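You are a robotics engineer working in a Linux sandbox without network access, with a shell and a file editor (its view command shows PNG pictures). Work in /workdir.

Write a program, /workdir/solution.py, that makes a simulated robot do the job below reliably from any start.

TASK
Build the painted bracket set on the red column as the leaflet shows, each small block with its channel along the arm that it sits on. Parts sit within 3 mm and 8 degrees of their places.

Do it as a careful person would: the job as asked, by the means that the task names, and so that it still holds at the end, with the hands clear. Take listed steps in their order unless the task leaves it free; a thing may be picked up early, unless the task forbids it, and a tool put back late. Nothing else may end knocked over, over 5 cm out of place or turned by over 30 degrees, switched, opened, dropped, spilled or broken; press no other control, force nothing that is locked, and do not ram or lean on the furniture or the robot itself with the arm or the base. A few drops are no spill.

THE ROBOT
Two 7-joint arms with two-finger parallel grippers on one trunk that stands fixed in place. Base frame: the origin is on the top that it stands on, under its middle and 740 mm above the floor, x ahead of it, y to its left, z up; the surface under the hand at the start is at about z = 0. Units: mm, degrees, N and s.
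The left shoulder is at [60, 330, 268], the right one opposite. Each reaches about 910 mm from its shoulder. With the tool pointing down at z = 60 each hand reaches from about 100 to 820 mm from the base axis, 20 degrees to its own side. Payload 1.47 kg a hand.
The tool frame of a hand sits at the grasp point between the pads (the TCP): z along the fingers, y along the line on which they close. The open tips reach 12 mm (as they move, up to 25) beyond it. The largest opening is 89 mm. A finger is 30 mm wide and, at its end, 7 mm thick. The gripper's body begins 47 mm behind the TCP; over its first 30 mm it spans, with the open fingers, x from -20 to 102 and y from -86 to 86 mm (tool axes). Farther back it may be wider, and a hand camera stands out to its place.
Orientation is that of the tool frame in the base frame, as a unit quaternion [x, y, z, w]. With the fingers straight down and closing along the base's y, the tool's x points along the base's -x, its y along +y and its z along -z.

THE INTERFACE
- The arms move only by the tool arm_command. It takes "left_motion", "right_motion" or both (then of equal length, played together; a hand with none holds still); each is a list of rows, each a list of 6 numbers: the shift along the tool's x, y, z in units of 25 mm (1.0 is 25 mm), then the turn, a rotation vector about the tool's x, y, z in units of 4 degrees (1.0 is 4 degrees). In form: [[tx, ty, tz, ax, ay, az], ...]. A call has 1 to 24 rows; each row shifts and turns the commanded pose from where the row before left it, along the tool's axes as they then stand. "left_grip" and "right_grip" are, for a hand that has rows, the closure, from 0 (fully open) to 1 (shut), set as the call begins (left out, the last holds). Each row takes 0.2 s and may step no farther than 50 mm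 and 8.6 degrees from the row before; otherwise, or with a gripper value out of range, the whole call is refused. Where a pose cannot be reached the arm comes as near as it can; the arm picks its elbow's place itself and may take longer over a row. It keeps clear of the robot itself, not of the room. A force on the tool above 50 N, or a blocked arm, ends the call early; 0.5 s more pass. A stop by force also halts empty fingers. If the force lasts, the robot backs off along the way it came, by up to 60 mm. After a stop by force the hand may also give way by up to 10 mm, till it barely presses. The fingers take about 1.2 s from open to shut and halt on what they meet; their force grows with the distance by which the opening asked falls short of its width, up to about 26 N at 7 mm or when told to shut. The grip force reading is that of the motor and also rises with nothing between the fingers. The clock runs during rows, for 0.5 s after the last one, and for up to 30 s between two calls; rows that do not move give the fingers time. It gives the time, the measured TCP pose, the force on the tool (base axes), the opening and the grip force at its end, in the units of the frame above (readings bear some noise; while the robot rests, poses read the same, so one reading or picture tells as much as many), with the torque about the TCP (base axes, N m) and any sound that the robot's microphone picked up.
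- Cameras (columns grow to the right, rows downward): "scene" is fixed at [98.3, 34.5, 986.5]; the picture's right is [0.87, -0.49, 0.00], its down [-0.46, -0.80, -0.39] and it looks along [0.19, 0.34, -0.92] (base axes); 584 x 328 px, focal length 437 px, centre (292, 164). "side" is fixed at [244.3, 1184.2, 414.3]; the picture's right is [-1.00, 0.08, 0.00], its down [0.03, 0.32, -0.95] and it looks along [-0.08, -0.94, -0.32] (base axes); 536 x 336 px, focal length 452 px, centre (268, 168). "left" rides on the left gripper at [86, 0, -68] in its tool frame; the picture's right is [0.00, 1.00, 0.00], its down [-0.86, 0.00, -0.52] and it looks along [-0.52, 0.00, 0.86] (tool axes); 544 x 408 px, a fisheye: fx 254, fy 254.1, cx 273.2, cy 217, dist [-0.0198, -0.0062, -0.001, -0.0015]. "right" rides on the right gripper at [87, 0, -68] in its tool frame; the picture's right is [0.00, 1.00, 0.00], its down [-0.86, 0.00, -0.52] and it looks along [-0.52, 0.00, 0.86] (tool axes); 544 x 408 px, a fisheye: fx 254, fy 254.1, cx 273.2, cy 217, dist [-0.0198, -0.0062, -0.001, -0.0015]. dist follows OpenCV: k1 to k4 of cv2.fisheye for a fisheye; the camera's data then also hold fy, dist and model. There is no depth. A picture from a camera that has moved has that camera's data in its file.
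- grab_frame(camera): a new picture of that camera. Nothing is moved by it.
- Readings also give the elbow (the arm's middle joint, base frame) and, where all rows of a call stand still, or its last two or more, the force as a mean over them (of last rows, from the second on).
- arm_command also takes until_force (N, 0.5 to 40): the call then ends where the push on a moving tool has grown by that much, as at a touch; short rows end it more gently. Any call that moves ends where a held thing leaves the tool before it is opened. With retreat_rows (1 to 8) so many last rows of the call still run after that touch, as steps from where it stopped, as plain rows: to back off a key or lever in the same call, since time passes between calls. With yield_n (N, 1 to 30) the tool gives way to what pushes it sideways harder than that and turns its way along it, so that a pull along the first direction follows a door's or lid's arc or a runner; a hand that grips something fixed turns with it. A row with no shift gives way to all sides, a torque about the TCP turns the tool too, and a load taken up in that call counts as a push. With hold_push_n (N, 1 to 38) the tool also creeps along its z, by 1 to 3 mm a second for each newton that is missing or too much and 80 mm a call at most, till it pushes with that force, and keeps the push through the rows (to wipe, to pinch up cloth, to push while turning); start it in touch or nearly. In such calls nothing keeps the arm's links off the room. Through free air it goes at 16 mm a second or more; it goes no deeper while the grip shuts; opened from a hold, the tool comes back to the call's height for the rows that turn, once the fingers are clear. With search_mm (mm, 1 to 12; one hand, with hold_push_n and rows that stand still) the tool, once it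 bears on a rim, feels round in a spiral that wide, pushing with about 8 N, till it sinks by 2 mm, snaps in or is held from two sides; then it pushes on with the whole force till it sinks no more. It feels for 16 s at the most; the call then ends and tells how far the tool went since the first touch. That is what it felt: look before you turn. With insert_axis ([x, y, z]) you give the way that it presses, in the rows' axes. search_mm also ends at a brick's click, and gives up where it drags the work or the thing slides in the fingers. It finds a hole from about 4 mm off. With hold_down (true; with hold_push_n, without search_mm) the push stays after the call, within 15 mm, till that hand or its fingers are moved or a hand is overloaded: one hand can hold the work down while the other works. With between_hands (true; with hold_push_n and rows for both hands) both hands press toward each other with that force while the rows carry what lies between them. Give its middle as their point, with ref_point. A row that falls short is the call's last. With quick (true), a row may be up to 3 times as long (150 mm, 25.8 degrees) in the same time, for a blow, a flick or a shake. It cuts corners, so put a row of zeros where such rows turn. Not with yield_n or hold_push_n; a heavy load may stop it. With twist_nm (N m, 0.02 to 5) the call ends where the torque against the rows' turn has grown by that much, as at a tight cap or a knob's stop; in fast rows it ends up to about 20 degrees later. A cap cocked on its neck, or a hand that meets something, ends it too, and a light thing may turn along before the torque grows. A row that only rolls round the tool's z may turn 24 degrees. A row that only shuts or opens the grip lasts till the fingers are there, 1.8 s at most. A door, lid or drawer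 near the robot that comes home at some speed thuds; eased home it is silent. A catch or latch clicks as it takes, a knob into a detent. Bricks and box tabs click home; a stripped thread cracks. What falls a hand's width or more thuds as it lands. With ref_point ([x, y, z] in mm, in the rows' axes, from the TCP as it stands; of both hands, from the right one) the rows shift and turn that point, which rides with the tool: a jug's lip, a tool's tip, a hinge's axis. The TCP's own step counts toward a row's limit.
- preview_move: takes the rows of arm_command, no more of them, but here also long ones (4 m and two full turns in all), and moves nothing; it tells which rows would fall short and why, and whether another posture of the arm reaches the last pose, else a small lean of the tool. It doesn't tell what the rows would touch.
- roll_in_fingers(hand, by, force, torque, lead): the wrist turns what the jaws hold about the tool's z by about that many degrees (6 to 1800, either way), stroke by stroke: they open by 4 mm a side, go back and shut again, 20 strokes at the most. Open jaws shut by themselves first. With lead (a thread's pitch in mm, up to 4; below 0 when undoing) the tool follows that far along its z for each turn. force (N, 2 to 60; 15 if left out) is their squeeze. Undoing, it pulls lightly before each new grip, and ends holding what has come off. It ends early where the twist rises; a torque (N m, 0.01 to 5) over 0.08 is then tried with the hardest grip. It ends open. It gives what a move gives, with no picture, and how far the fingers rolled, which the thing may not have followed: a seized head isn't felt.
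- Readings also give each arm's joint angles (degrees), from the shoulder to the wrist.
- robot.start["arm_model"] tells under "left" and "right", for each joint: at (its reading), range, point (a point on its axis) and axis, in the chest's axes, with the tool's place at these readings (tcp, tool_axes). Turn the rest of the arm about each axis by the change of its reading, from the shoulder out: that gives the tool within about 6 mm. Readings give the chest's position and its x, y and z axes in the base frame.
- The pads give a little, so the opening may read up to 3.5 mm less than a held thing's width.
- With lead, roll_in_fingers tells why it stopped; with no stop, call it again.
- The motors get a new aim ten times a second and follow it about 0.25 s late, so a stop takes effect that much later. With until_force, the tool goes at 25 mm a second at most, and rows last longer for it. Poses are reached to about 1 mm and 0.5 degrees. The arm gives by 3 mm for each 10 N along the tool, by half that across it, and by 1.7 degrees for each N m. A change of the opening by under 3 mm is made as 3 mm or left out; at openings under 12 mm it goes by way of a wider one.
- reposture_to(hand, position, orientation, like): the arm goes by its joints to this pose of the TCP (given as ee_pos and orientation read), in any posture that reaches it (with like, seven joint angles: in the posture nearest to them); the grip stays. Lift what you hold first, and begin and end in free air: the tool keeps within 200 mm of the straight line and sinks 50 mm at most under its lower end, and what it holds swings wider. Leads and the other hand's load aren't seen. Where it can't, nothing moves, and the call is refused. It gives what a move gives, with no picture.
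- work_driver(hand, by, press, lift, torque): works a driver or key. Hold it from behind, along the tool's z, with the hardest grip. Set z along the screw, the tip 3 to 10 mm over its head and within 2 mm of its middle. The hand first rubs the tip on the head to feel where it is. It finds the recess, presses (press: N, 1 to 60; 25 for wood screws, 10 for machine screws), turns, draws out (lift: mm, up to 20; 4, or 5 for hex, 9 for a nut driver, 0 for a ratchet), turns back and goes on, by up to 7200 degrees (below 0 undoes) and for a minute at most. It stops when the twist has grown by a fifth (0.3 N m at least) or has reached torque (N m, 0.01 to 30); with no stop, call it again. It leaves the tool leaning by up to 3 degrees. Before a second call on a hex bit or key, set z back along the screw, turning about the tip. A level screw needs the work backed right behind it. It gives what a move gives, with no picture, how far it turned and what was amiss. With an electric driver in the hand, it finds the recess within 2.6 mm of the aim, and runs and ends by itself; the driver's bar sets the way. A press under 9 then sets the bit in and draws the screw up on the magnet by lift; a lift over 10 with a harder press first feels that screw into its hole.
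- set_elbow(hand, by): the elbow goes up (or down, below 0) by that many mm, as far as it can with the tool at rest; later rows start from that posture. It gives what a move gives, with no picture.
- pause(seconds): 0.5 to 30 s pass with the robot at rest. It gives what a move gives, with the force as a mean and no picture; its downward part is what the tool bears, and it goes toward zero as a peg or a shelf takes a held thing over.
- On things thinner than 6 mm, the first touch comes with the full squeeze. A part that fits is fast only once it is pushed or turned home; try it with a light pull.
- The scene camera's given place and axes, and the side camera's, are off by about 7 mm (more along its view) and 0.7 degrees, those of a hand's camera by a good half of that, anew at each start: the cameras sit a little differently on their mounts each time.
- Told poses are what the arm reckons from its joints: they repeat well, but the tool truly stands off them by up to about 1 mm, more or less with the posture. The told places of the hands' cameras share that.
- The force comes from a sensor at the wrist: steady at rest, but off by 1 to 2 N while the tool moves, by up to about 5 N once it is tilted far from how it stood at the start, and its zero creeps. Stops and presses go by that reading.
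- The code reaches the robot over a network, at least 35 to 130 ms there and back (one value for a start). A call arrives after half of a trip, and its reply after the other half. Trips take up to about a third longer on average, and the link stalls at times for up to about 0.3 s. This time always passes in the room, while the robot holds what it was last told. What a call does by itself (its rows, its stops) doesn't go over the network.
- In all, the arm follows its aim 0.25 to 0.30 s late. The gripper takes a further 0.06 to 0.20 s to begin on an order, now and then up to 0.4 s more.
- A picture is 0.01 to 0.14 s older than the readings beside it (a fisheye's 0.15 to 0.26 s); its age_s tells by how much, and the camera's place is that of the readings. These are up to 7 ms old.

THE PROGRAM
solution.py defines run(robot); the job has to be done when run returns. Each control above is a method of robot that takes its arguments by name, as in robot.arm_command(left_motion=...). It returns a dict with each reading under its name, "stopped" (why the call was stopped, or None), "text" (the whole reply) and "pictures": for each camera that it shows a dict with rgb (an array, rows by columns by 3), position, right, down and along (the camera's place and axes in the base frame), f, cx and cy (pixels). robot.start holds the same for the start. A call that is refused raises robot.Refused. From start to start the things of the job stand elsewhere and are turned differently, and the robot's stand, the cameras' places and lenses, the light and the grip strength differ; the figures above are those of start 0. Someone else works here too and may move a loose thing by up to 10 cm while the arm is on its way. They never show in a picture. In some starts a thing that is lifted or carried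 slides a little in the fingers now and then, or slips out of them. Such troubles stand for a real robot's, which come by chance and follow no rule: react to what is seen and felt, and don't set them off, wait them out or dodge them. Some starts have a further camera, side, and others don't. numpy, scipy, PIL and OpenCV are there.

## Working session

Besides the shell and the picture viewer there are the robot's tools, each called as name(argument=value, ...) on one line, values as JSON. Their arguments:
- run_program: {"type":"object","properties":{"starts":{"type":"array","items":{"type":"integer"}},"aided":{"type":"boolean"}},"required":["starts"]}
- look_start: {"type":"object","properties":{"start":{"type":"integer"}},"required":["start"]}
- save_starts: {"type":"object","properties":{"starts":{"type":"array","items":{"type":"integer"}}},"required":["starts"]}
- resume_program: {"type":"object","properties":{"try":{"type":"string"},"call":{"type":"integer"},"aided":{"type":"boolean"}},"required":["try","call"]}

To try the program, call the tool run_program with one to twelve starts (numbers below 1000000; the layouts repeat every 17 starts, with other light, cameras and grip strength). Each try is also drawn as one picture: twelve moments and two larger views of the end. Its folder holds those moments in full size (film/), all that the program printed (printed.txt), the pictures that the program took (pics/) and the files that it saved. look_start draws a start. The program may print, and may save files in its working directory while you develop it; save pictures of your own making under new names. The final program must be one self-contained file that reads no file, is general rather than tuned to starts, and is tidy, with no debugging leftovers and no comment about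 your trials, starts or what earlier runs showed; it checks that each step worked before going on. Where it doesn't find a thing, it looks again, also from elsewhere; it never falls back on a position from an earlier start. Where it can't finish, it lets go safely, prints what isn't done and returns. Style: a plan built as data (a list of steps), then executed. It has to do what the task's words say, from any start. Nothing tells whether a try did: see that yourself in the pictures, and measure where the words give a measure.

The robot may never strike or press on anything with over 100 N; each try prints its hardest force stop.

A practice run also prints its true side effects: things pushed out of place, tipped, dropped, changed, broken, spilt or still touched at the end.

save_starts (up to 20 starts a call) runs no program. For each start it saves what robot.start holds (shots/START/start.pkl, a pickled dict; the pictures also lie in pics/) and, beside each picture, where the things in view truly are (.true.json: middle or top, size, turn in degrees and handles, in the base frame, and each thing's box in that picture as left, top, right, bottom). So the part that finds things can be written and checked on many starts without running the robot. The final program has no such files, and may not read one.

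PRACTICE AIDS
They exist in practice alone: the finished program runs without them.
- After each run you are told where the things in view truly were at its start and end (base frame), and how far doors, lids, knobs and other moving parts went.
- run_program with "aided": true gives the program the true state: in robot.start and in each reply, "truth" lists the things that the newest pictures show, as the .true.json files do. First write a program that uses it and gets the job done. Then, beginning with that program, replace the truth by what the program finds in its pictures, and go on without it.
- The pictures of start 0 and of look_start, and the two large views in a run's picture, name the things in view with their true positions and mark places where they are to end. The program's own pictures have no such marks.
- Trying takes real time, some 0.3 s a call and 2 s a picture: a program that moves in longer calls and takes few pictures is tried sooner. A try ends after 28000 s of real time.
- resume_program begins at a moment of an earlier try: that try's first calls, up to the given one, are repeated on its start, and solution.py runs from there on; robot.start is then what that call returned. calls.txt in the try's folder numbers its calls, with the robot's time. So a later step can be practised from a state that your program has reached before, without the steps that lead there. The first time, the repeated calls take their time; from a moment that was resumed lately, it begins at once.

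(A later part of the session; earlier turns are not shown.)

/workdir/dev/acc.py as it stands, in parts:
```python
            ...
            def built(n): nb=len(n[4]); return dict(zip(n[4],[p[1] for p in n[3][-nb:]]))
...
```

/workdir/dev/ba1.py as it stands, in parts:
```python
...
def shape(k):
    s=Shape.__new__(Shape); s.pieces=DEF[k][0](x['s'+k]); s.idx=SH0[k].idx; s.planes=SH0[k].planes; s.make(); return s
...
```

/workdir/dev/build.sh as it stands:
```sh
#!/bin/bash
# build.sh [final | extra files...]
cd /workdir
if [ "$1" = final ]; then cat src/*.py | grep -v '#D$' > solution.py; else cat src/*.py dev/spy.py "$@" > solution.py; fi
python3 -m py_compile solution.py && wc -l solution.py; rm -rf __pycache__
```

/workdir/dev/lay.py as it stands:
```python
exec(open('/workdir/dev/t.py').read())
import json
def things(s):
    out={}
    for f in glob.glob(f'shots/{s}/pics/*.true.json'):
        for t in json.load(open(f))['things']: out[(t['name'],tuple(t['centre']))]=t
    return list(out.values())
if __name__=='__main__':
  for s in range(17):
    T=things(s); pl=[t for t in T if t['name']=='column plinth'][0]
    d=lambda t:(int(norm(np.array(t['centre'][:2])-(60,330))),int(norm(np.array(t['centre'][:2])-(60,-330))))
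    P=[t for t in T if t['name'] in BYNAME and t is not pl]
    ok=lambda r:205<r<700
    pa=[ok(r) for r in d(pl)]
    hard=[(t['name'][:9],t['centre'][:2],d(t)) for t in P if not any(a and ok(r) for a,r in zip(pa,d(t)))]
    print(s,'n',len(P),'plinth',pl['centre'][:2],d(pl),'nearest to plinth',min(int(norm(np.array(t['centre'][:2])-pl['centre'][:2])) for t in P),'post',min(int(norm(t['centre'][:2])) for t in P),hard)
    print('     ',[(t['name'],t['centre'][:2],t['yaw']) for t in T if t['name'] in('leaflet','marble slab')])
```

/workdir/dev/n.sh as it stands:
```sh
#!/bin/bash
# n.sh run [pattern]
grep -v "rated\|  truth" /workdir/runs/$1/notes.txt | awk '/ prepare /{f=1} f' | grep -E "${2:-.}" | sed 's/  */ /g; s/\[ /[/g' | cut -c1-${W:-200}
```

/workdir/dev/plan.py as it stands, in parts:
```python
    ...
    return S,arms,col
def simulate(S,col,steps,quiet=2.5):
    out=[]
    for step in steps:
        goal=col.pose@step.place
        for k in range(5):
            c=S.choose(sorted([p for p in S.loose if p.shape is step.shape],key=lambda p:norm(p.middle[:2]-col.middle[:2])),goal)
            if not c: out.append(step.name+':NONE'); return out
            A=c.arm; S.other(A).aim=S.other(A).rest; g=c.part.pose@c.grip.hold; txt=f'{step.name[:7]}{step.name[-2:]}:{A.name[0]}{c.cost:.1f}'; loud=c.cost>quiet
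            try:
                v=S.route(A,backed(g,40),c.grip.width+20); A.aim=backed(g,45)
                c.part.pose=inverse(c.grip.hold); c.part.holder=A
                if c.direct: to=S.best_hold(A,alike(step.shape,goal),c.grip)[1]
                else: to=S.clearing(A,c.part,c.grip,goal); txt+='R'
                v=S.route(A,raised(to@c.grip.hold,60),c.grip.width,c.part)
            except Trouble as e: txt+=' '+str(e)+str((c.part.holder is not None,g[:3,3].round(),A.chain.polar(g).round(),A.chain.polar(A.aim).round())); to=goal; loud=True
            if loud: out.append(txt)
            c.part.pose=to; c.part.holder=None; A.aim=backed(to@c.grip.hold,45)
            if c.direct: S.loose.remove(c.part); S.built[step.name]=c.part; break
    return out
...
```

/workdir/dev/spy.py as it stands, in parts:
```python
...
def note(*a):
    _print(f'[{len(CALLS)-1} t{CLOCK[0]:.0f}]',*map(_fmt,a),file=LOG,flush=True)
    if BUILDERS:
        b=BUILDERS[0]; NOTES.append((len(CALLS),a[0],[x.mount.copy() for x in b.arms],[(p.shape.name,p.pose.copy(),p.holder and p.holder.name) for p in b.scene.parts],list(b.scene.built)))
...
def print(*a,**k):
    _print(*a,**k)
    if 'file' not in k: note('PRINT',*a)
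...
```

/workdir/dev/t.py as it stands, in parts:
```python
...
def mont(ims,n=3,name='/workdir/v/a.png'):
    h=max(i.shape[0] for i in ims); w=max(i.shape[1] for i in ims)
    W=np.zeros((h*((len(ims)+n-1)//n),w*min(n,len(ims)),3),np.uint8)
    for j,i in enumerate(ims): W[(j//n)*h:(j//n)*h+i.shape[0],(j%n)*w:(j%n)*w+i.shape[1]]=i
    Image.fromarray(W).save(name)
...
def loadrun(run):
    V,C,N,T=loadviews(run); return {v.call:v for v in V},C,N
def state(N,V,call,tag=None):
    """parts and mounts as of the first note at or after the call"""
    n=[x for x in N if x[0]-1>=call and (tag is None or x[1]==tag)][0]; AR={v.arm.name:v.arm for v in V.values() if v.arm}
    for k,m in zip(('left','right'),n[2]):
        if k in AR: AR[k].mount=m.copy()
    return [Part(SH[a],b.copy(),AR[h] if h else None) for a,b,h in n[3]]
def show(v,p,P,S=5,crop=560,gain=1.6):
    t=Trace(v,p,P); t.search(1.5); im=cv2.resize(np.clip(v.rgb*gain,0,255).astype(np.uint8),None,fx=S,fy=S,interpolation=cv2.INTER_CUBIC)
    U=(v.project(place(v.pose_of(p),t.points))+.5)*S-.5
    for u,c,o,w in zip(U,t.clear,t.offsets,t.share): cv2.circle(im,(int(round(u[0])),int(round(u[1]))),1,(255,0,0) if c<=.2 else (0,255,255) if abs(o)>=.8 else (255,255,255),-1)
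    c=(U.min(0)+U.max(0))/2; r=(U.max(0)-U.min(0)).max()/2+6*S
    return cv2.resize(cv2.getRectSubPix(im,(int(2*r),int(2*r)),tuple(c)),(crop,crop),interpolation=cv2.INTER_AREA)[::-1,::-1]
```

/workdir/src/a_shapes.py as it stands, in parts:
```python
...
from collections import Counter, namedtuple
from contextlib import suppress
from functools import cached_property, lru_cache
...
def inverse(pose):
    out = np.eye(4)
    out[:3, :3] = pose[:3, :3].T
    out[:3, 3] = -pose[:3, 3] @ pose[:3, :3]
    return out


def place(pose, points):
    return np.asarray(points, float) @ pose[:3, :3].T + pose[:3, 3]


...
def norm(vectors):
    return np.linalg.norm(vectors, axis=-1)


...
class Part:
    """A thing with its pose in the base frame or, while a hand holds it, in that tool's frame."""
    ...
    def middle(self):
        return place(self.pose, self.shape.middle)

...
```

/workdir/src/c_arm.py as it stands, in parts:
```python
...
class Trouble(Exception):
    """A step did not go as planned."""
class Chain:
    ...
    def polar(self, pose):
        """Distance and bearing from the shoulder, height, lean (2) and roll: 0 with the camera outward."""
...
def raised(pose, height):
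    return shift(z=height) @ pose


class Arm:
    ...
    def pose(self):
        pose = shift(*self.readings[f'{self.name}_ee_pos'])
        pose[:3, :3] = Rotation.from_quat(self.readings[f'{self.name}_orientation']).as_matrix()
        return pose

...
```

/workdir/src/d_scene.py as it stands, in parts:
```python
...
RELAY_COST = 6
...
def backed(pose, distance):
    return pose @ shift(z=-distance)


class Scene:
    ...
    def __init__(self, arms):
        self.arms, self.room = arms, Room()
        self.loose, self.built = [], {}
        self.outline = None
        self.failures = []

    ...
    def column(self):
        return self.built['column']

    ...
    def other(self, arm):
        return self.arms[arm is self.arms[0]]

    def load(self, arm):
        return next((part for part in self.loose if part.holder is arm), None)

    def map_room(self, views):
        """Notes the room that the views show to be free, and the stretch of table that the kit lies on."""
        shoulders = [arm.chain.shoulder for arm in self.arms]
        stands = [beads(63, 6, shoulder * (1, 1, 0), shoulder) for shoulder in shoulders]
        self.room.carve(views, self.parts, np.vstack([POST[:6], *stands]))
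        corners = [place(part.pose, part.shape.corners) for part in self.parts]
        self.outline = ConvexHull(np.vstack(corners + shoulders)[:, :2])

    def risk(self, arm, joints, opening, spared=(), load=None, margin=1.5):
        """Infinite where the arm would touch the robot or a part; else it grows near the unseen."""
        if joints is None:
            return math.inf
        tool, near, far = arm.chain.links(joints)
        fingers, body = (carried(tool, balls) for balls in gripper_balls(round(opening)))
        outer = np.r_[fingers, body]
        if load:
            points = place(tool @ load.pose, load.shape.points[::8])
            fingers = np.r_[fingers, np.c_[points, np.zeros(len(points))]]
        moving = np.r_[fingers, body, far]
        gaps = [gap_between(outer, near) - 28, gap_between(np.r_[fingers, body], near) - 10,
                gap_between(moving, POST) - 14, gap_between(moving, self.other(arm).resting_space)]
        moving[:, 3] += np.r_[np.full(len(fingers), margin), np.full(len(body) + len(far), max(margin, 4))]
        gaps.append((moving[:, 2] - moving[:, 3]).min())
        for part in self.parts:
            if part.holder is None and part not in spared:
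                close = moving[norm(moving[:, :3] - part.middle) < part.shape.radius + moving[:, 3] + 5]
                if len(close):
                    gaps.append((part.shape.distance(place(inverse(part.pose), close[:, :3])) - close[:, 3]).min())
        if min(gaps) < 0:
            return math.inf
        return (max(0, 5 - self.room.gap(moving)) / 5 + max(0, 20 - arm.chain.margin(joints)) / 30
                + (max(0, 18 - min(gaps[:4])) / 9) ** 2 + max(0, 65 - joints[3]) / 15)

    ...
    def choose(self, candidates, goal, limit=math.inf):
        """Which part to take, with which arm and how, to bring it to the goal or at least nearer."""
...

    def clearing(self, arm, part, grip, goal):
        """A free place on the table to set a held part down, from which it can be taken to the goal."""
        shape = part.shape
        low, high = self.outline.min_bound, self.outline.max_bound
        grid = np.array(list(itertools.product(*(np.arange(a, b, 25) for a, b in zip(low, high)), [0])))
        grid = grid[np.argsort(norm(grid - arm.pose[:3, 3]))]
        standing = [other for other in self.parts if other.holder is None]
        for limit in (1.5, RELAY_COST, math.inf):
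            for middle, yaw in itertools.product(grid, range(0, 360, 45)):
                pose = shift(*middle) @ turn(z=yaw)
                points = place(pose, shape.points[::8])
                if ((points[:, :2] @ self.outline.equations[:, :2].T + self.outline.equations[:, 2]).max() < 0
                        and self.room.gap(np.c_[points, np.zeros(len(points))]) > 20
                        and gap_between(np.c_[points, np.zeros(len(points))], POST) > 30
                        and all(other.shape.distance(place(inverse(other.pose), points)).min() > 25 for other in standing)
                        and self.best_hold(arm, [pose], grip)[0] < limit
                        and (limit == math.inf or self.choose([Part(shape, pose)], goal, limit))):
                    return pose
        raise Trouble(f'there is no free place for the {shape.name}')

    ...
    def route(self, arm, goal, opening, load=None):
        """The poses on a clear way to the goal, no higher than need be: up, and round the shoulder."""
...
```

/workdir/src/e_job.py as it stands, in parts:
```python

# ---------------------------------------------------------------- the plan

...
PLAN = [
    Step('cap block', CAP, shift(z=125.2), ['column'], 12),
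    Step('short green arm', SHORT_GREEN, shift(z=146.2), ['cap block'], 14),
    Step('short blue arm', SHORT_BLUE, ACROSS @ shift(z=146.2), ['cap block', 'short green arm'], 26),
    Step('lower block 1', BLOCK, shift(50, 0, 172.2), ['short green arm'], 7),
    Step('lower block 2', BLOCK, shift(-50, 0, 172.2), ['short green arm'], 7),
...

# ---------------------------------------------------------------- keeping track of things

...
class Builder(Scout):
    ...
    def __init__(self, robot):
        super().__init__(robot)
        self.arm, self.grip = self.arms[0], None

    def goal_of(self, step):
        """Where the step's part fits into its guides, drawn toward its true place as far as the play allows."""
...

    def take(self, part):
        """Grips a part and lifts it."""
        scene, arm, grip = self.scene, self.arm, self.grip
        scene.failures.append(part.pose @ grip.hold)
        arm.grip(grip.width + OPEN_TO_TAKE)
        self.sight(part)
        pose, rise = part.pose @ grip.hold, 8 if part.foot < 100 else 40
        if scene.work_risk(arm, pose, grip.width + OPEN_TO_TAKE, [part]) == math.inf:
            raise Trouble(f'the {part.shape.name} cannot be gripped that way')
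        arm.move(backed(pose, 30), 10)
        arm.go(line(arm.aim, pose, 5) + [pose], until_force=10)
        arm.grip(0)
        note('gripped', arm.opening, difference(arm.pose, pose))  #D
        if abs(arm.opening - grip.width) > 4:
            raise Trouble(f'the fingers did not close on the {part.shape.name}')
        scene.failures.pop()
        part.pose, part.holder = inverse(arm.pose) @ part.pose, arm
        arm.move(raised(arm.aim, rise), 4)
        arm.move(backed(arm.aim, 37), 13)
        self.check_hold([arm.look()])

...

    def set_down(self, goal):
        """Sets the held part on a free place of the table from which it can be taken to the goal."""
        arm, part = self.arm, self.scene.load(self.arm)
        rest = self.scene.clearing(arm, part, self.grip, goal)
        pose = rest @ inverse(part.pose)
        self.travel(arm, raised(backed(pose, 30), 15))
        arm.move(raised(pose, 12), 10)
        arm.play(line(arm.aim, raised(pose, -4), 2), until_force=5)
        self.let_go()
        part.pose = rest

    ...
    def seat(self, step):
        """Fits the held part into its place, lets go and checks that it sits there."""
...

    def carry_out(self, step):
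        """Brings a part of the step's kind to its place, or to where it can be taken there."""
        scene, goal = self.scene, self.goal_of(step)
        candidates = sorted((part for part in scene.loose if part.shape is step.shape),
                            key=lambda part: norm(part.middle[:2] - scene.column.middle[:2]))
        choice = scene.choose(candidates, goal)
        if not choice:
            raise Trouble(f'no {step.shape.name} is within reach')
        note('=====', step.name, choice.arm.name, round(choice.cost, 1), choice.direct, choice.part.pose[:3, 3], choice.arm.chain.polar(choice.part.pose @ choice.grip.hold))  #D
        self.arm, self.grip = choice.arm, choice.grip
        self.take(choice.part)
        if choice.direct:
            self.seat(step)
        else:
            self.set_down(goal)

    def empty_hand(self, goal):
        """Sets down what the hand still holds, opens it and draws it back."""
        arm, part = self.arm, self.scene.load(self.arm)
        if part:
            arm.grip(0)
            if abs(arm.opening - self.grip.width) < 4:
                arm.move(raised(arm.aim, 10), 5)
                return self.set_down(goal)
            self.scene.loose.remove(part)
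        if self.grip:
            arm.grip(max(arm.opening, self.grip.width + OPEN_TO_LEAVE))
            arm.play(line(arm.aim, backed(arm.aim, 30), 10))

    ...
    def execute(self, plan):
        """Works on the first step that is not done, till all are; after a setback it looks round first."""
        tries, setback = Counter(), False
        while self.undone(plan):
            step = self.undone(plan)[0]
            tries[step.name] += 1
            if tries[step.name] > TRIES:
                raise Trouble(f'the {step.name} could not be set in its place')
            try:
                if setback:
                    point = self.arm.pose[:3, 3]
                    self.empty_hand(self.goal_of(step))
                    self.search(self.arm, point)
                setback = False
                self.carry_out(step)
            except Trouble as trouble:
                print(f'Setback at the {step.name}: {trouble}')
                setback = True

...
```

```bash
cd /workdir && python3 - <<'E'
s=open('src/e_job.py').read()
a=s.index("# ---------------------------------------------------------------- the plan"); b=s.index("# ---------------------------------------------------------------- keeping track")
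plan=s[a:b]; s=s[:a]+s[b:]
open('src/a_z_plan.py','w').write('\n\n'+plan.rstrip()+'\n')
a=s.index("    def carry_out(self"); b=s.index("    def empty_hand")
s=s[:a]+'''    def make_room(self):
        """Moves aside each part that would be hard to reach once more is built."""
        scene = self.scene
        for part in [part for part in scene.loose if part not in self.moved and part.foot < 100]:
            with scene.foreseeing(part.shape) as goal:
                later = scene.choose([part], goal)
            if not later or later.cost > RELAY_COST:
                choice = scene.choose([part], goal, later.cost - 4 if later else math.inf)
                if choice:
                    note('===== aside', part.shape.name, choice.arm.name, round(choice.cost, 1), later and later.cost, part.pose[:3, 3], choice.arm.chain.polar(part.pose @ choice.grip.hold))  #D
                    self.take(choice)
                    self.moved.add(part)
                    with scene.foreseeing(part.shape):
                        self.set_down(goal)

    def carry_out(self, step):
        """Brings a part of the step's kind to its place, or to where it can be taken there."""
        scene, goal = self.scene, self.goal_of(step)
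        candidates = sorted((part for part in scene.loose if part.shape is step.shape),
                            key=lambda part: norm(part.middle[:2] - scene.column.middle[:2]))
        choice = scene.choose(candidates, goal)
        if not choice:
            raise Trouble(f'no {step.shape.name} is within reach')
        note('=====', step.name, choice.arm.name, round(choice.cost, 1), choice.direct, choice.part.pose[:3, 3], choice.arm.chain.polar(choice.part.pose @ choice.grip.hold))  #D
        self.take(choice)
        if choice.direct:
            self.seat(step)
        else:
            self.set_down(goal)

'''+s[b:]
s=s.replace('''    def take(self, part):
        """Grips a part and lifts it."""
        scene, arm, grip = self.scene, self.arm, self.grip
''','''    def take(self, choice):
        """Grips the chosen part and lifts it."""
        scene, part, arm, grip = self.scene, choice.part, choice.arm, choice.grip
        self.arm, self.grip = arm, grip
''')
s=s.replace("self.arm, self.grip = self.arms[0], None","self.arm, self.grip, self.moved = self.arms[0], None, set()")
s=s.replace("                setback = False\n                self.carry_out(step)","                setback = False\n                self.make_room()\n                self.carry_out(step)")
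open('src/e_job.py','w').write(s)
p='src/d_scene.py'; s=open(p).read()
s=s.replace("self.loose, self.built = [], {}","self.loose, self.built, self.foreseen = [], {}, []")
s=s.replace('''    def map_room(self''','''    @contextmanager
    def foreseeing(self, shape):
        """Counts all as built that comes before the last part of that shape. Gives that part's place."""
        last = max(i for i, step in enumerate(PLAN) if step.shape is shape)
        self.foreseen = [Part(step.shape, self.column.pose @ step.place)
                         for step in PLAN[:last] if step.name not in self.built]
        try:
            yield self.column.pose @ PLAN[last].place
        finally:
            self.foreseen = []

    def map_room(self''')
s=s.replace("        for part in self.parts:\n            if part.holder is None and part not in spared:","        for part in self.parts + self.foreseen:\n            if part.holder is None and part not in spared:")
open(p,'w').write(s)
p='src/a_shapes.py'; s=open(p).read()
s=s.replace("from contextlib import suppress","from contextlib import contextmanager, suppress")
open(p,'w').write(s)
p='dev/plan.py'; s=open(p).read()
s=s.replace("        goal=col.pose@step.place\n","""        for part in [p for p in S.loose if not hasattr(p,'mv')]:
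            with S.foreseeing(part.shape) as goal: later=S.choose([part],goal)
            if not later or later.cost>RELAY_COST:
                c=S.choose([part],goal,later.cost-4 if later else math.inf)
                if c:
                    A=c.arm; S.other(A).aim=S.other(A).rest; g=part.pose@c.grip.hold; S.route(A,backed(g,40),c.grip.width+20); A.aim=backed(g,45); part.mv=1
                    part.pose=inverse(c.grip.hold); part.holder=A
                    with S.foreseeing(part.shape):
                        to=S.clearing(A,part,c.grip,goal); S.route(A,raised(backed(to@c.grip.hold,30),15),c.grip.width,part)
                    part.pose=to; part.holder=None; A.aim=backed(to@c.grip.hold,45); out.append(f'ASIDE({part.shape.name[:7]} {A.name[0]}{c.cost:.1f} {later and round(later.cost)} {to[:2,3].round()})')
        goal=col.pose@step.place
""").replace("quiet=2.5","quiet=4")
open(p,'w').write(s)
E
dev/build.sh; (OMP_NUM_THREADS=1 python3 dev/plan.py 0 > /tmp/p0.txt 2>&1 & OMP_NUM_THREADS=1 python3 dev/plan.py 1 > /tmp/p1.txt 2>&1; wait); cat /tmp/p0.txt /tmp/p1.txt | sort -n | cut -c1-300
```

```text
1532 solution.py
                                             ~~~~~~~~^^^^^^^^^^^^
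                                             ~~~~~~~~^^^^^^^^^^^^
                                       ~~~~~~~^^^^^^^^^^^^^^^^^^^^^^^^^^^^^^^^^^^^^^^^^^^^^^^^^^^^^^^^^^
                                       ~~~~~~~^^^^^^^^^^^^^^^^^^^^^^^^^^^^^^^^^^^^^^^^^^^^^^^^^^^^^^^^^^
    S,arms,col=setup(s); t0=time.time(); out=simulate(S,col,PLAN); print(s,round(time.time()-t0),' '.join(out),flush=True)
    S,arms,col=setup(s); t0=time.time(); out=simulate(S,col,PLAN); print(s,round(time.time()-t0),' '.join(out),flush=True)
    raise Trouble(f'the {arm.name} arm has no clear way')
    raise Trouble(f'the {arm.name} arm has no clear way')
    to=S.clearing(A,part,c.grip,goal); S.route(A,raised(backed(to@c.grip.hold,30),15),c.grip.width,part)
    to=S.clearing(A,part,c.grip,goal); S.route(A,raised(backed(to@c.grip.hold,30),15),c.grip.width,part)
  File "/workdir/dev/plan.py", line 24, in simulate
  File "/workdir/dev/plan.py", line 24, in simulate
  File "/workdir/dev/plan.py", line 44, in <module>
  File "/workdir/dev/plan.py", line 44, in <module>
  File "/workdir/src/d_scene.py", line 209, in route
  File "/workdir/src/d_scene.py", line 209, in route
Traceback (most recent call last):
Traceback (most recent call last):
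Trouble: the left arm has no clear way
Trouble: the left arm has no clear way
1 28 lower b 3:l8.0 lower b 4:l8.0 upper b 1:l4.5 upper b 2:l6.0
3 25 
5 28 long grrm:l5.6
```

```bash
cd /workdir && python3 - <<'E'
s=open('src/e_job.py').read()
a=s.index("    def make_room(self"); b=s.index("    def carry_out")
s=s[:a]+'''    def make_room(self):
        """Moves aside each part that would be hard to reach once more is built."""
        scene = self.scene
        for part in [part for part in scene.loose if part not in self.weighed and part.foot < 100]:
            with scene.foreseeing(part.shape) as goal:
                later = scene.choose([part], goal)
            choice = scene.choose([part], goal, later.cost - 4 if later else math.inf)
            if choice:
                note('===== aside', part.shape.name, choice.arm.name, round(choice.cost, 1), later and later.cost, part.pose[:3, 3], choice.arm.chain.polar(part.pose @ choice.grip.hold))  #D
                self.take(choice)
                with scene.foreseeing(part.shape):
                    rest = scene.clearing(self.arm, self.grip, goal)
                self.set_down(rest)
            self.weighed.add(part)

'''+s[b:]
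s=s.replace("self.arm, self.grip, self.moved =","self.arm, self.grip, self.weighed =")
s=s.replace('''    def set_down(self, goal):
        """Sets the held part on a free place of the table from which it can be taken to the goal."""
        arm, part = self.arm, self.scene.load(self.arm)
        rest = self.scene.clearing(arm, part, self.grip, goal)
''','''    def set_down(self, rest):
        """Sets the held part on the table in that pose."""
        arm, part = self.arm, self.scene.load(self.arm)
''')
s=s.replace("            self.set_down(goal)\n","            self.set_down(scene.clearing(self.arm, self.grip, goal))\n")
s=s.replace("return self.set_down(goal)","return self.set_down(self.scene.clearing(arm, self.grip, goal))")
open('src/e_job.py','w').write(s)
p='src/d_scene.py'; s=open(p).read()
s=s.replace('''    def clearing(self, arm, part, grip, goal):
        """A free place on the table to set a held part down, from which it can be taken to the goal."""
        shape = part.shape''','''    def clearing(self, arm, grip, goal):
        """A free place on the table to set the held part down, from which it can be taken to the goal."""
        shape = self.load(arm).shape''')
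open(p,'w').write(s)
p='dev/plan.py'; s=open(p).read()
s=s.replace("            if not later or later.cost>RELAY_COST:\n","            part.mv=1\n            if True:\n")
s=s.replace("to=S.clearing(A,part,c.grip,goal); S.route(A,raised(backed(to@c.grip.hold,30),15),c.grip.width,part)","to=S.clearing(A,c.grip,goal)\n                    S.route(A,raised(backed(to@c.grip.hold,30),15),c.grip.width,part)")
s=s.replace("S.clearing(A,c.part,c.grip,goal)","S.clearing(A,c.grip,goal)")
open(p,'w').write(s)
E
dev/build.sh; (OMP_NUM_THREADS=1 python3 dev/plan.py 0 > /tmp/p0.txt 2>&1 & OMP_NUM_THREADS=1 python3 dev/plan.py 1 > /tmp/p1.txt 2>&1; wait); cat /tmp/p0.txt /tmp/p1.txt | sort -n | cut -c1-300
```

```text
1531 solution.py
0 7 ASIDE(small b l4.6 None [335. 595.])
1 8 lower b 3:l8.0 lower b 4:l8.0 upper b 1:l4.5 upper b 2:l6.0
2 9 ASIDE(small b l0.0 4 [385. 420.]) long grrm:l5.6 upper b 2:r2.8 the right arm has no clear way(False, array([114., 153.,  31.]), array([486.,  84.,  31.,   2., -12.,   9.]), array([330., -85., 350.,   0.,  -0.,  -0.]))
3 7 
4 6 
5 7 long grrm:l5.6
6 6 
7 8 ASIDE(small b l7.0 None [170. 670.]) lower b 4:l4.4 upper b 2:l5.6
8 7 
9 6 ASIDE(small b l0.0 5 [410. 125.])
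10 8 ASIDE(small b l2.7 8 [310. 219.]) lower b 2:r4.1
11 10 lower b 2:l7.2 lower b 4:l4.5 upper b 2:l4.5
12 6 upper b 1:l4.8
13 7 upper b 3:l4.3
14 8 long grrm:r6.4
15 8 lower b 3:l6.6
16 11 ASIDE(small b l0.1 4 [235. 545.]) lower b 3:l8.2 lower b 4:l5.8 upper b 1:l5.6
```

```bash
cd /workdir && sed -i 's/later.cost - 4 if later/later.cost - 5.5 if later/' src/e_job.py && sed -i 's/later.cost-4 if/later.cost-5.5 if/' dev/plan.py && dev/build.sh && python3 -m pyflakes solution.py 2>/dev/null | head
```

```text
1531 solution.py
```

run_program(starts=[34,41], aided=true)

```text
start 34: the program ran to its end; ended at 1068 s after 869 calls; force stops 0; side effects: none; picture: runs/017_start34/film.png
truly, at the start (base frame, mm): column plinth middle [328.0, 400.0, 69.0], turned -90.0 degrees; large cap block middle [395.0, 194.0, 18.0], turned -87.0 degrees; short green arm middle [453.0, 441.0, 17.0], turned -69.0 degrees; short blue arm middle [390.0, 550.0, 17.0], turned 95.0 degrees; small block middle [395.0, 257.0, 11.0], turned -81.0 degrees; small block middle [166.0, 129.0, 11.0], turned -93.0 degrees; small block middle [293.0, 259.0, 11.0], turned 43.0 degrees; small block middle [222.0, 112.0, 11.0], turned -45.0 degrees; long green arm middle [136.0, 506.0, 23.0], turned 61.0 degrees; long blue arm middle [168.0, 644.0, 23.0], turned 175.0 degrees; small block middle [192.0, 333.0, 11.0], turned 178.0 degrees; small block middle [320.0, 191.0, 11.0], turned 45.0 degrees; small block middle [288.0, 103.0, 11.0], turned 100.0 degrees; small block middle [469.0, 161.0, 11.0], turned 6.0 degrees; marble slab middle [338.0, -85.0, 89.0], turned -90.0 degrees; carved bracket middle [244.0, -25.0, 46.0], turned -180.0 degrees
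truly, at the end (base frame, mm): column plinth middle [328.0, 400.0, 69.0], turned -90.0 degrees; large cap block middle [328.0, 400.0, 143.0], turned -90.0 degrees; short green arm middle [328.0, 401.0, 163.0], turned -90.0 degrees; short blue arm middle [328.0, 401.0, 163.0], turned -180.0 degrees; small block middle [279.0, 400.0, 183.0], turned -180.0 degrees; small block middle [166.0, 129.0, 11.0], turned -93.0 degrees; small block middle [328.0, 451.0, 183.0], turned -90.0 degrees; small block middle [222.0, 112.0, 11.0], turned -45.0 degrees; long green arm middle [329.0, 401.0, 195.0], turned 90.0 degrees; long blue arm middle [285.0, 595.0, 23.0], turned 0.0 degrees; small block middle [328.0, 351.0, 183.0], turned 90.0 degrees; small block middle [379.0, 401.0, 183.0], turned -180.0 degrees; small block middle [288.0, 103.0, 11.0], turned 100.0 degrees; small block middle [469.0, 161.0, 11.0], turned 6.0 degrees; grooved post middle [225.0, -533.0, 9.0], turned 87.0 degrees; grooved post middle [286.0, -533.0, 9.0], turned 93.0 degrees
Setback at the long blue arm: the long blue arm does not sit in the fingers as it should
Setback at the long blue arm: the long blue arm does not sit in the fingers as it should
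Setback at the long blue arm: the long blue arm does not sit in the fingers as it should
Setback at the long blue arm: the long blue arm does not sit in the fingers as it should
Setback at the long blue arm: the long blue arm does not sit in the fingers as it should
Setback at the long blue arm: the long blue arm does not sit in the fingers as it should
Setback at the long blue arm: the long blue arm does not sit in the fingers as it should
Setback at the long blue arm: the long blue arm does not sit in the fingers as it should
Setback at the long blue arm: the long blue arm does not sit in the fingers as it should
Setback at the long blue arm: the long blue arm does not sit in the fingers as it should
Giving up: the long blue arm could not be set in its place
Not done: long blue arm, upper block 1, upper block 2, upper block 3, upper block 4
calls 870 pictures 132 cpu 74

start 41: the program ran to its end; ended at 1847 s after 1459 calls; force stops 0; side effects: none; picture: runs/017_start41/film.png
truly, at the start (base frame, mm): column plinth middle [322.0, 501.0, 69.0], turned -107.0 degrees; large cap block middle [505.0, 278.0, 18.0], turned 147.0 degrees; short green arm middle [251.0, 679.0, 17.0], turned 104.0 degrees; short blue arm middle [465.0, 626.0, 17.0], turned -92.0 degrees; small block middle [101.0, 483.0, 11.0], turned 71.0 degrees; small block middle [325.0, 293.0, 11.0], turned 27.0 degrees; small block middle [156.0, 279.0, 11.0], turned 148.0 degrees; small block middle [159.0, 375.0, 11.0], turned 145.0 degrees; long green arm middle [84.0, 645.0, 23.0], turned -123.0 degrees; long blue arm middle [385.0, 703.0, 23.0], turned -106.0 degrees; small block middle [263.0, 371.0, 11.0], turned 2.0 degrees; small block middle [194.0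, 556.0, 11.0], turned 9.0 degrees; small block middle [406.0, 221.0, 11.0], turned 159.0 degrees; small block middle [287.0, 157.0, 11.0], turned -40.0 degrees; marble slab middle [338.0, 15.0, 89.0], turned -90.0 degrees; carved panel middle [292.0, 15.0, 25.0], turned -90.0 degrees
truly, at the end (base frame, mm): column plinth middle [322.0, 501.0, 69.0], turned -107.0 degrees; large cap block middle [323.0, 500.0, 143.0], turned 73.0 degrees; short green arm middle [323.0, 500.0, 163.0], turned -108.0 degrees; short blue arm middle [323.0, 500.0, 163.0], turned -17.0 degrees; small block middle [275.0, 515.0, 183.0], turned 163.0 degrees; small block middle [307.0, 452.0, 183.0], turned -108.0 degrees; small block middle [156.0, 279.0, 11.0], turned 148.0 degrees; small block middle [159.0, 375.0, 11.0], turned 145.0 degrees; long green arm middle [322.0, 500.0, 195.0], turned -108.0 degrees; long blue arm middle [387.0, 632.0, 28.0], turned -139.0 degrees; small block middle [338.0, 548.0, 183.0], turned -108.0 degrees; small block middle [371.0, 486.0, 183.0], turned -18.0 degrees; small block middle [406.0, 221.0, 11.0], turned 159.0 degrees; small block middle [287.0, 157.0, 11.0], turned -40.0 degrees; grooved post middle [225.0, -433.0, 9.0], turned 87.0 degrees
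Setback at the cap block: the small block cannot be gripped that way
Setback at the long blue arm: the long blue arm does not sit in the fingers as it should
Setback at the long blue arm: the long blue arm does not sit in the fingers as it should
Setback at the long blue arm: the long blue arm does not sit in the fingers as it should
Setback at the long blue arm: the long blue arm does not sit in the fingers as it should
Setback at the long blue arm: the long blue arm does not sit in the fingers as it should
Setback at the long blue arm: the left arm did not arrive: stopped in row 6 (left hand): the held thing left the tool; the commanded pose is now the measured one
Setback at the long blue arm: no long blue arm is within reach
Setback at the long blue arm: no long blue arm is within reach
Setback at the long blue arm: no long blue arm is within reach
Setback at the long blue arm: no long blue arm is within reach
Giving up: the long blue arm could not be set in its place
Not done: long blue arm, upper block 1, upper block 2, upper block 3, upper block 4
calls 1460 pictures 217 cpu 114
```

```bash
cd /workdir; for r in 017_start34 017_start41; do echo "== $r"; W=170 dev/n.sh $r "=====| hold |true held|PRINT|UNKNOWN| after |column" | grep -v "confirm" | awk '/long blue/{c++} c<9' | tail -n 32 | cut -c1-170; done
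```

```text
== 017_start34
[352 t454] hold 0.89 0.96 steady [-0.6 0.07 0.07 0.07 0.25 0.03]
[352 t454] true held [-0.7 -1.12 0.62] tilt 0 mine 0.22
[361 t464] hold 0.86 0.93 steady [-0.02 -0.21 0.15 0.05 0.11 -0.02]
[361 t464] true held [0.38 0.35 0.36] tilt 0 mine 0.30
[361 t464] column 0.89 [-0.47 -0.16 -0.12 -0.03 -0.02 0.16]
[373 t476] after 0.93 0.93 [0.34 -0.22 -0.32 -0.44 -0.05 -0.14] to column [-0.67 0.23 -0.32 0.46 0.01 -0.14]
[373 t476] ===== lower block 4 left 0.10 True [321.21 190.32 0.53] [296.35 -28.13 28.5 -0.01 0.02 -107.54]
[390 t495] hold 0.79 0.86 steady [-0.09 0.46 -0.06 0.2 -0.72 -0.05]
[390 t495] true held [0.2 0.34 -0.13] tilt 0 mine 0.76
[399 t505] hold 0.64 0.77 SLID [0.31 -0. -0.91 -0.02 0.72 -0.19]
[399 t505] true held [-0.7 -0.33 0.67] tilt 1 mine 0.88
[399 t505] column 0.84 [0.65 0.11 0.37 0.02 0.01 0.08]
[411 t519] after 0.86 0.86 [0.25 0.03 -0.27 -0.19 -0.11 -0.15] to column [-0.65 -0.4 -0.27 0.23 0.08 -0.15]
[411 t519] ===== long green arm left 2.70 True [136.24 506.47 0.03] [220.14 65.91 48.04 0.06 -0.03 -4.64]
[428 t538] hold 0.81 0.88 steady [-0.59 0.48 -0.07 0.28 -0.63 0.12]
[428 t538] true held [-0.31 -0.14 0.73] tilt 1 mine 0.62
[437 t548] hold 0.85 0.92 steady [0.12 0.24 -0.06 0.07 0.07 -0.26]
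[437 t548] true held [0.2 -1.25 0.67] tilt 1 mine 0.21
[437 t548] column 0.89 [-0.23 0.45 -0.42 -0.02 0.04 -0.23]
[449 t562] after 0.89 0.89 [-0. 0.43 0.6 -0.22 -0.01 -0.34] to column [0.91 -0.49 0.6 -0.03 0.24 -0.3 ]
[449 t562] ===== long blue arm left 0.00 True [168.31 644.36 -0.35] [326.82 75.73 47.67 0.04 0.03 -80.6 ]
[466 t582] hold 0.00 0.07 steady [0.01 0.39 0.06 0.26 0.4 -0.02]
[466 t582] PRINT Setback at the long blue arm: the long blue arm does not sit in the fingers as it should
[495 t622] ===== long blue arm left 0.00 True [185.3 620.32 -1.2 ] [328.31 62.14 46.81 -0.01 -0. 117.76]
[512 t641] hold 0.00 0.07 steady [0.01 0.32 0.03 0.21 0.26 -0.02]
[512 t641] PRINT Setback at the long blue arm: the long blue arm does not sit in the fingers as it should
[538 t674] ===== long blue arm left 0.00 True [210.27 620.61 -1.08] [340.89 58.45 46.93 -0.01 -0.01 121.35]
[555 t692] hold 0.00 0.07 steady [0.02 0.69 -0.08 0.44 0.34 -0.35]
[555 t692] PRINT Setback at the long blue arm: the long blue arm does not sit in the fingers as it should
[581 t725] ===== long blue arm left 0.00 True [235.35 595.73 -0.96] [334.7 52.56 47.05 -0.01 -0.01 127.53]
[598 t743] hold 0.00 0.07 steady [0.01 0.14 0.1 0.1 0.31 -0.08]
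[598 t743] PRINT Setback at the long blue arm: the long blue arm does not sit in the fingers as it should
== 017_start41
[420 t552] hold 0.81 0.92 SLID [-1.04 -0.26 0.71 -0.12 -1.05 0.09]
[420 t552] true held [1.46 0.35 -0.12] tilt 0 mine 1.01
[429 t566] hold 0.95 1.02 steady [1.05 0.67 -0.15 0.23 -0.79 -0.09]
[429 t566] true held [-1.01 -0.08 -0.33] tilt 3 mine 0.91
[429 t566] column 0.84 [-0.26 -0.05 0.17 0.02 0.03 -0.48]
[444 t583] after 0.95 0.95 [0.28 -0.08 0.53 -0.22 0.31 -0.17] to column [0.17 -0.16 0.53 0.37 0.04 -0.19]
[444 t583] ===== lower block 4 left 8.10 True [319.44 744.38 1.05] [489.03 57.95 29.03 -0.01 -0.01 -147.74]
[461 t601] hold 0.90 0.97 steady [-1.14 0.55 0.04 0.17 -0.46 -0.01]
[461 t601] true held [0.33 -0.35 -0.12] tilt 0 mine 0.51
[470 t613] hold 0.91 0.98 steady [-0.68 -0.21 0.01 -0.02 -0.34 -0.12]
[470 t613] true held [0.82 -0.83 -0.54] tilt 0 mine 0.40
[470 t613] column 0.76 [0.75 0.55 0.05 0.08 0.11 0.12]
[482 t625] after 0.98 0.98 [0.12 1.06 0.68 -0.18 0.05 0.03] to column [0.78 -0.89 0.91 0.31 0.42 0.03]
[482 t625] ===== long green arm left 12.80 True [84.06 645.8 -0.17] [316.82 85.62 38.83 0.05 -0.01 -28.97]
[499 t648] hold 0.79 0.86 steady [0. 0.58 -0.37 0.32 0.23 -0.06]
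[499 t648] true held [0.18 -0.04 -0.34] tilt 0 mine 0.33
[508 t660] hold 0.63 0.82 SLID [0.1 0.01 -0. -0. -0.28 -0.1 ]
[508 t660] true held [-0.14 -0.7 -0.03] tilt 0 mine 0.20
[508 t660] column 0.85 [-0.14 -0.02 0.11 0.05 0.02 0.4 ]
[520 t674] after 0.91 0.91 [0.09 0.23 0.67 -0.04 -0.23 -0.1 ] to column [-0.06 0.95 0.66 -0.67 0.13 -0.31]
[520 t674] ===== long blue arm left 0.00 True [385.14 702.68 -0.39] [469.41 47.44 47.55 0.05 -0.11 26.5 ]
[537 t693] hold 0.00 0.44 SLID [-3.33 -0.1 0.05 -0.07 0.23 0.07]
[537 t693] PRINT Setback at the long blue arm: the long blue arm does not sit in the fingers as it should
[566 t730] ===== long blue arm left 0.00 True [370.88 669.93 -0.85] [480.13 45.09 47.16 -0. -0.01 134.94]
[583 t748] hold 0.00 0.35 SLID [-3.98 0.05 0.01 0.03 0.26 0.07]
[583 t748] PRINT Setback at the long blue arm: the long blue arm does not sit in the fingers as it should
[612 t788] ===== long blue arm left 0.00 True [394.31 669.91 -0.67] [477.88 48.83 47.33 0.01 -0.01 -93.69]
[629 t810] hold 0.00 0.39 SLID [-3.4 0.1 0.05 0.06 0.69 -0.1 ]
[629 t810] PRINT Setback at the long blue arm: the long blue arm does not sit in the fingers as it should
[655 t838] ===== long blue arm left 0.00 True [370.41 695.15 -0.83] [482.31 52.95 47.17 0.01 -0. -97.63]
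[672 t860] hold 0.00 0.07 steady [0.03 0.32 0.13 0.21 0.45 -0.15]
[672 t860] PRINT Setback at the long blue arm: the long blue arm does not sit in the fingers as it should
```

```bash
cd /workdir && cat > /tmp/z2.py <<'E'
exec(open('/workdir/dev/t.py').read())
ims=[]
for run,calls in (('017_start34',(466,428)),('017_start41',(537,672))):
    V,C,N=loadrun(run)
    for c in calls:
        P=state(N,V,c,'hold'); held=[p for p in P if p.holder][0]
        ims.append(show(V[c],held,P,S=3,crop=480,gain=1.4))
mont(ims,4)
E
OMP_NUM_THREADS=1 python3 /tmp/z2.py; W=200 dev/n.sh 017_start41 | awk '/left the tool/{f=1} f' | head -n 14 | cut -c1-220; OMP_NUM_THREADS=1 python3 dev/slides.py 017_start34 017_start41
```

```text
[721 t927] text arm_command [heard: thud stopped in row 6 (left hand): the held thing left the tool; the commanded pose is now the measured one]
[721 t927] PRINT Setback at the long blue arm: the left arm did not arrive: stopped in row 6 (left hand): the held thing left the tool; the commanded pose is now the measured one
[819 t1045] confirm small block 0.96 [0.39 0.54 0.02 -0. 0. -0.04]
[819 t1045] confirm small block 0.93 [0.13 -0.23 -0.73 -0. 0. -0.09]
[819 t1045] confirm small block 0.87 [-0.08 -0.04 -0.06 0. -0. 0.49]
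[819 t1045] confirm small block 0.86 [0.51 0.83 -0.29 0. -0. 0.15]
[902 t1150] confirm small block 0.90 [-0.14 0.36 -0.16 0. -0. -0.03]
[902 t1150] confirm small block 0.90 [0.16 0.62 0.32 -0. 0. 0.06]
[902 t1150] confirm small block 0.95 [0.09 0.29 -0.97 0. -0. -0.01]
[902 t1150] confirm small block 0.84 [-0.1 -0.03 -0.3 0. -0. -0.16]
[902 t1150] UNKNOWN long blue arm [387.00 632.00 28.00] -139.00 84 [-3.00 58.00]
[902 t1150] PRINT Setback at the long blue arm: no long blue arm is within reach
[1003 t1274] confirm small block 0.95 [0.21 -0.53 0.06 -0. 0. 0.02]
[1003 t1274] confirm small block 0.92 [-0.07 -0.67 -0.43 -0. 0. -0.13]
017_start41 261 reposture_to short green arm slide [0.18 0.51 1.15] tilt 0 28 z 236 235 since grip 8.6 
017_start41 262 reposture_to short green arm slide [ 1.06 -0.47 -0.87] tilt 28 1 z 235 235 since grip 11.6 
017_start41 346 reposture_to small block slide [ 0.47 -0.12  0.76] tilt 0 8 z 239 239 since grip 7.6 
017_start41 347 reposture_to small block slide [-0.21  0.49 -0.53] tilt 8 0 z 239 239 since grip 9.8 
017_start41 385 reposture_to small block slide [-0.55 -0.09 -1.21] tilt 0 4 z 237 237 since grip 10.6 
017_start41 392 arm_command small block slide [-0.46 -0.1   0.13] tilt 4 1 z 231 212 since grip 16.1 
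017_start41 421 arm_command small block slide [-1.38 -0.58 -0.53] tilt 0 4 z 71 243 since grip 5.7 
017_start41 422 reposture_to small block slide [-0.19  0.24  0.78] tilt 4 60 z 243 242 since grip 9.5 
017_start41 423 reposture_to small block slide [ 0.58 -0.34 -0.67] tilt 60 3 z 242 242 since grip 13.1 
017_start41 721 SLIP arm_command long blue arm z 334.8 349.6 since grip 8.5
```

View /workdir/v/a.png

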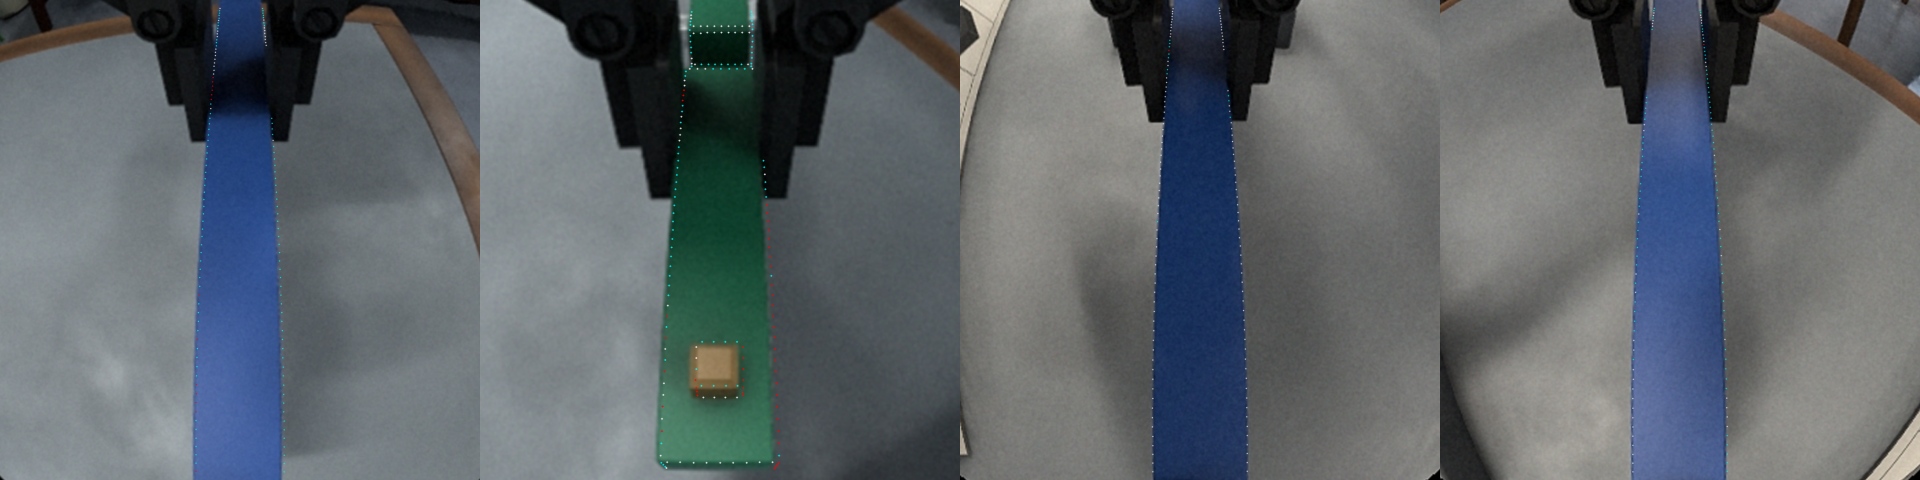

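```bash
cd /workdir
cat > /tmp/z3.py <<'E'
exec(open('/workdir/dev/t.py').read())
C,N=pickle.load(open('runs/017_start41/log.pkl','rb'))
for i in range(714,724):
    n,k,r=C[i]
    if n=='grab_frame': continue
    print(i,n,r['clock'],r['left_ee_pos'],r['left_force'],r['left_grip_width'],r['left_grip_force'],[(t['centre'],t['tilt']) for t in r['truth'] if t['name']=='long blue arm'])
E
OMP_NUM_THREADS=1 python3 /tmp/z3.py; W=190 dev/n.sh 017_start41 | sed -n '2,16p'
```

```text
714 arm_command 918.1 [372.3, 720.2, 47.4] [-0.2, 0.1, 0.3] 18.0 28.2 [([345.0, 720.0, 23.0], 0)]
715 arm_command 919.1 [372.5, 720.3, 55.4] [-0.2, -0.1, -0.5] 18.0 27.9 [([345.0, 720.0, 31.0], 0)]
716 arm_command 920.4 [373.2, 719.9, 92.0] [0.0, -0.3, -0.5] 18.0 28.1 [([345.0, 720.0, 67.0], 0)]
717 arm_command 921.2 [373.3, 720.1, 92.0] [-0.2, -0.2, -0.5] 18.0 28.4 [([345.0, 720.0, 67.0], 0)]
719 arm_command 922.7 [373.3, 720.1, 92.0] [-0.1, -0.1, -0.5] 18.0 27.9 [([345.0, 720.0, 67.0], 0)]
720 arm_command 923.8 [373.0, 720.3, 102.4] [-0.1, 0.0, -0.5] 18.0 28.3 [([345.0, 720.0, 78.0], 0)]
721 arm_command 926.6 [372.7, 719.3, 334.8] [-0.2, -0.2, 0.1] 0.0 15.7 [([387.0, 633.0, 28.0], 84)]
722 arm_command 927.5 [372.7, 719.4, 334.9] [-0.1, -0.2, 0.1] 0.0 22.1 [([387.0, 632.0, 28.0], 84)]
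723 arm_command 928.9 [372.7, 719.3, 334.8] [-0.2, -0.2, 0.1] 28.1 0.0 [([387.0, 632.0, 28.0], 84)]
[117 t164] ===== aside small block left 7.10 None [159.36 374.33 -0.13] [117.96 26.72 32.08 -12.06 21.94 28.81]
[127 t189] confirm small block 0.94 [-0.1 -0.15 0.06 -0.01 0.02 -0.14]
[127 t189] confirm small block 0.86 [0.23 -0.62 0.01 0. -0. 0.26]
[127 t189] confirm small block 0.94 [-0. 0.01 0. -0.01 0.02 -0.02]
[127 t189] confirm small block 0.91 [0.56 -0.66 -0.11 -0.01 -0. -0.11]
[127 t189] confirm small block 0.95 [-0.36 0.1 -0.19 -0. 0.02 0.16]
[127 t189] PRINT Setback at the cap block: the small block cannot be gripped that way
[147 t212] confirm small block 0.91 [-0.04 0.51 -0.18 -0. 0. -0.1 ]
[147 t212] confirm small block 0.92 [0.01 0.01 -0.6 -0.01 0. 0.09]
[147 t212] confirm small block 0.93 [-0.22 0.22 0.13 -0.01 -0. -0.38]
[147 t212] confirm small block 0.95 [-0.53 0.47 -0.52 -0.01 0. 0.08]
[147 t212] confirm small block 0.95 [-0.01 0.01 -0.44 0. 0. -0.03]
[147 t212] confirm small block 0.92 [0.25 -0.05 -0.04 0. 0. -0.02]
[147 t212] ===== aside small block left 0.40 8.58 [194.46 555.95 -0.17] [263.06 59.23 27.8 0.01 -0. -50.04]
[157 t226] confirm small block 0.92 [-0.23 -0.4 0.44 0. 0. -0.06]
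```

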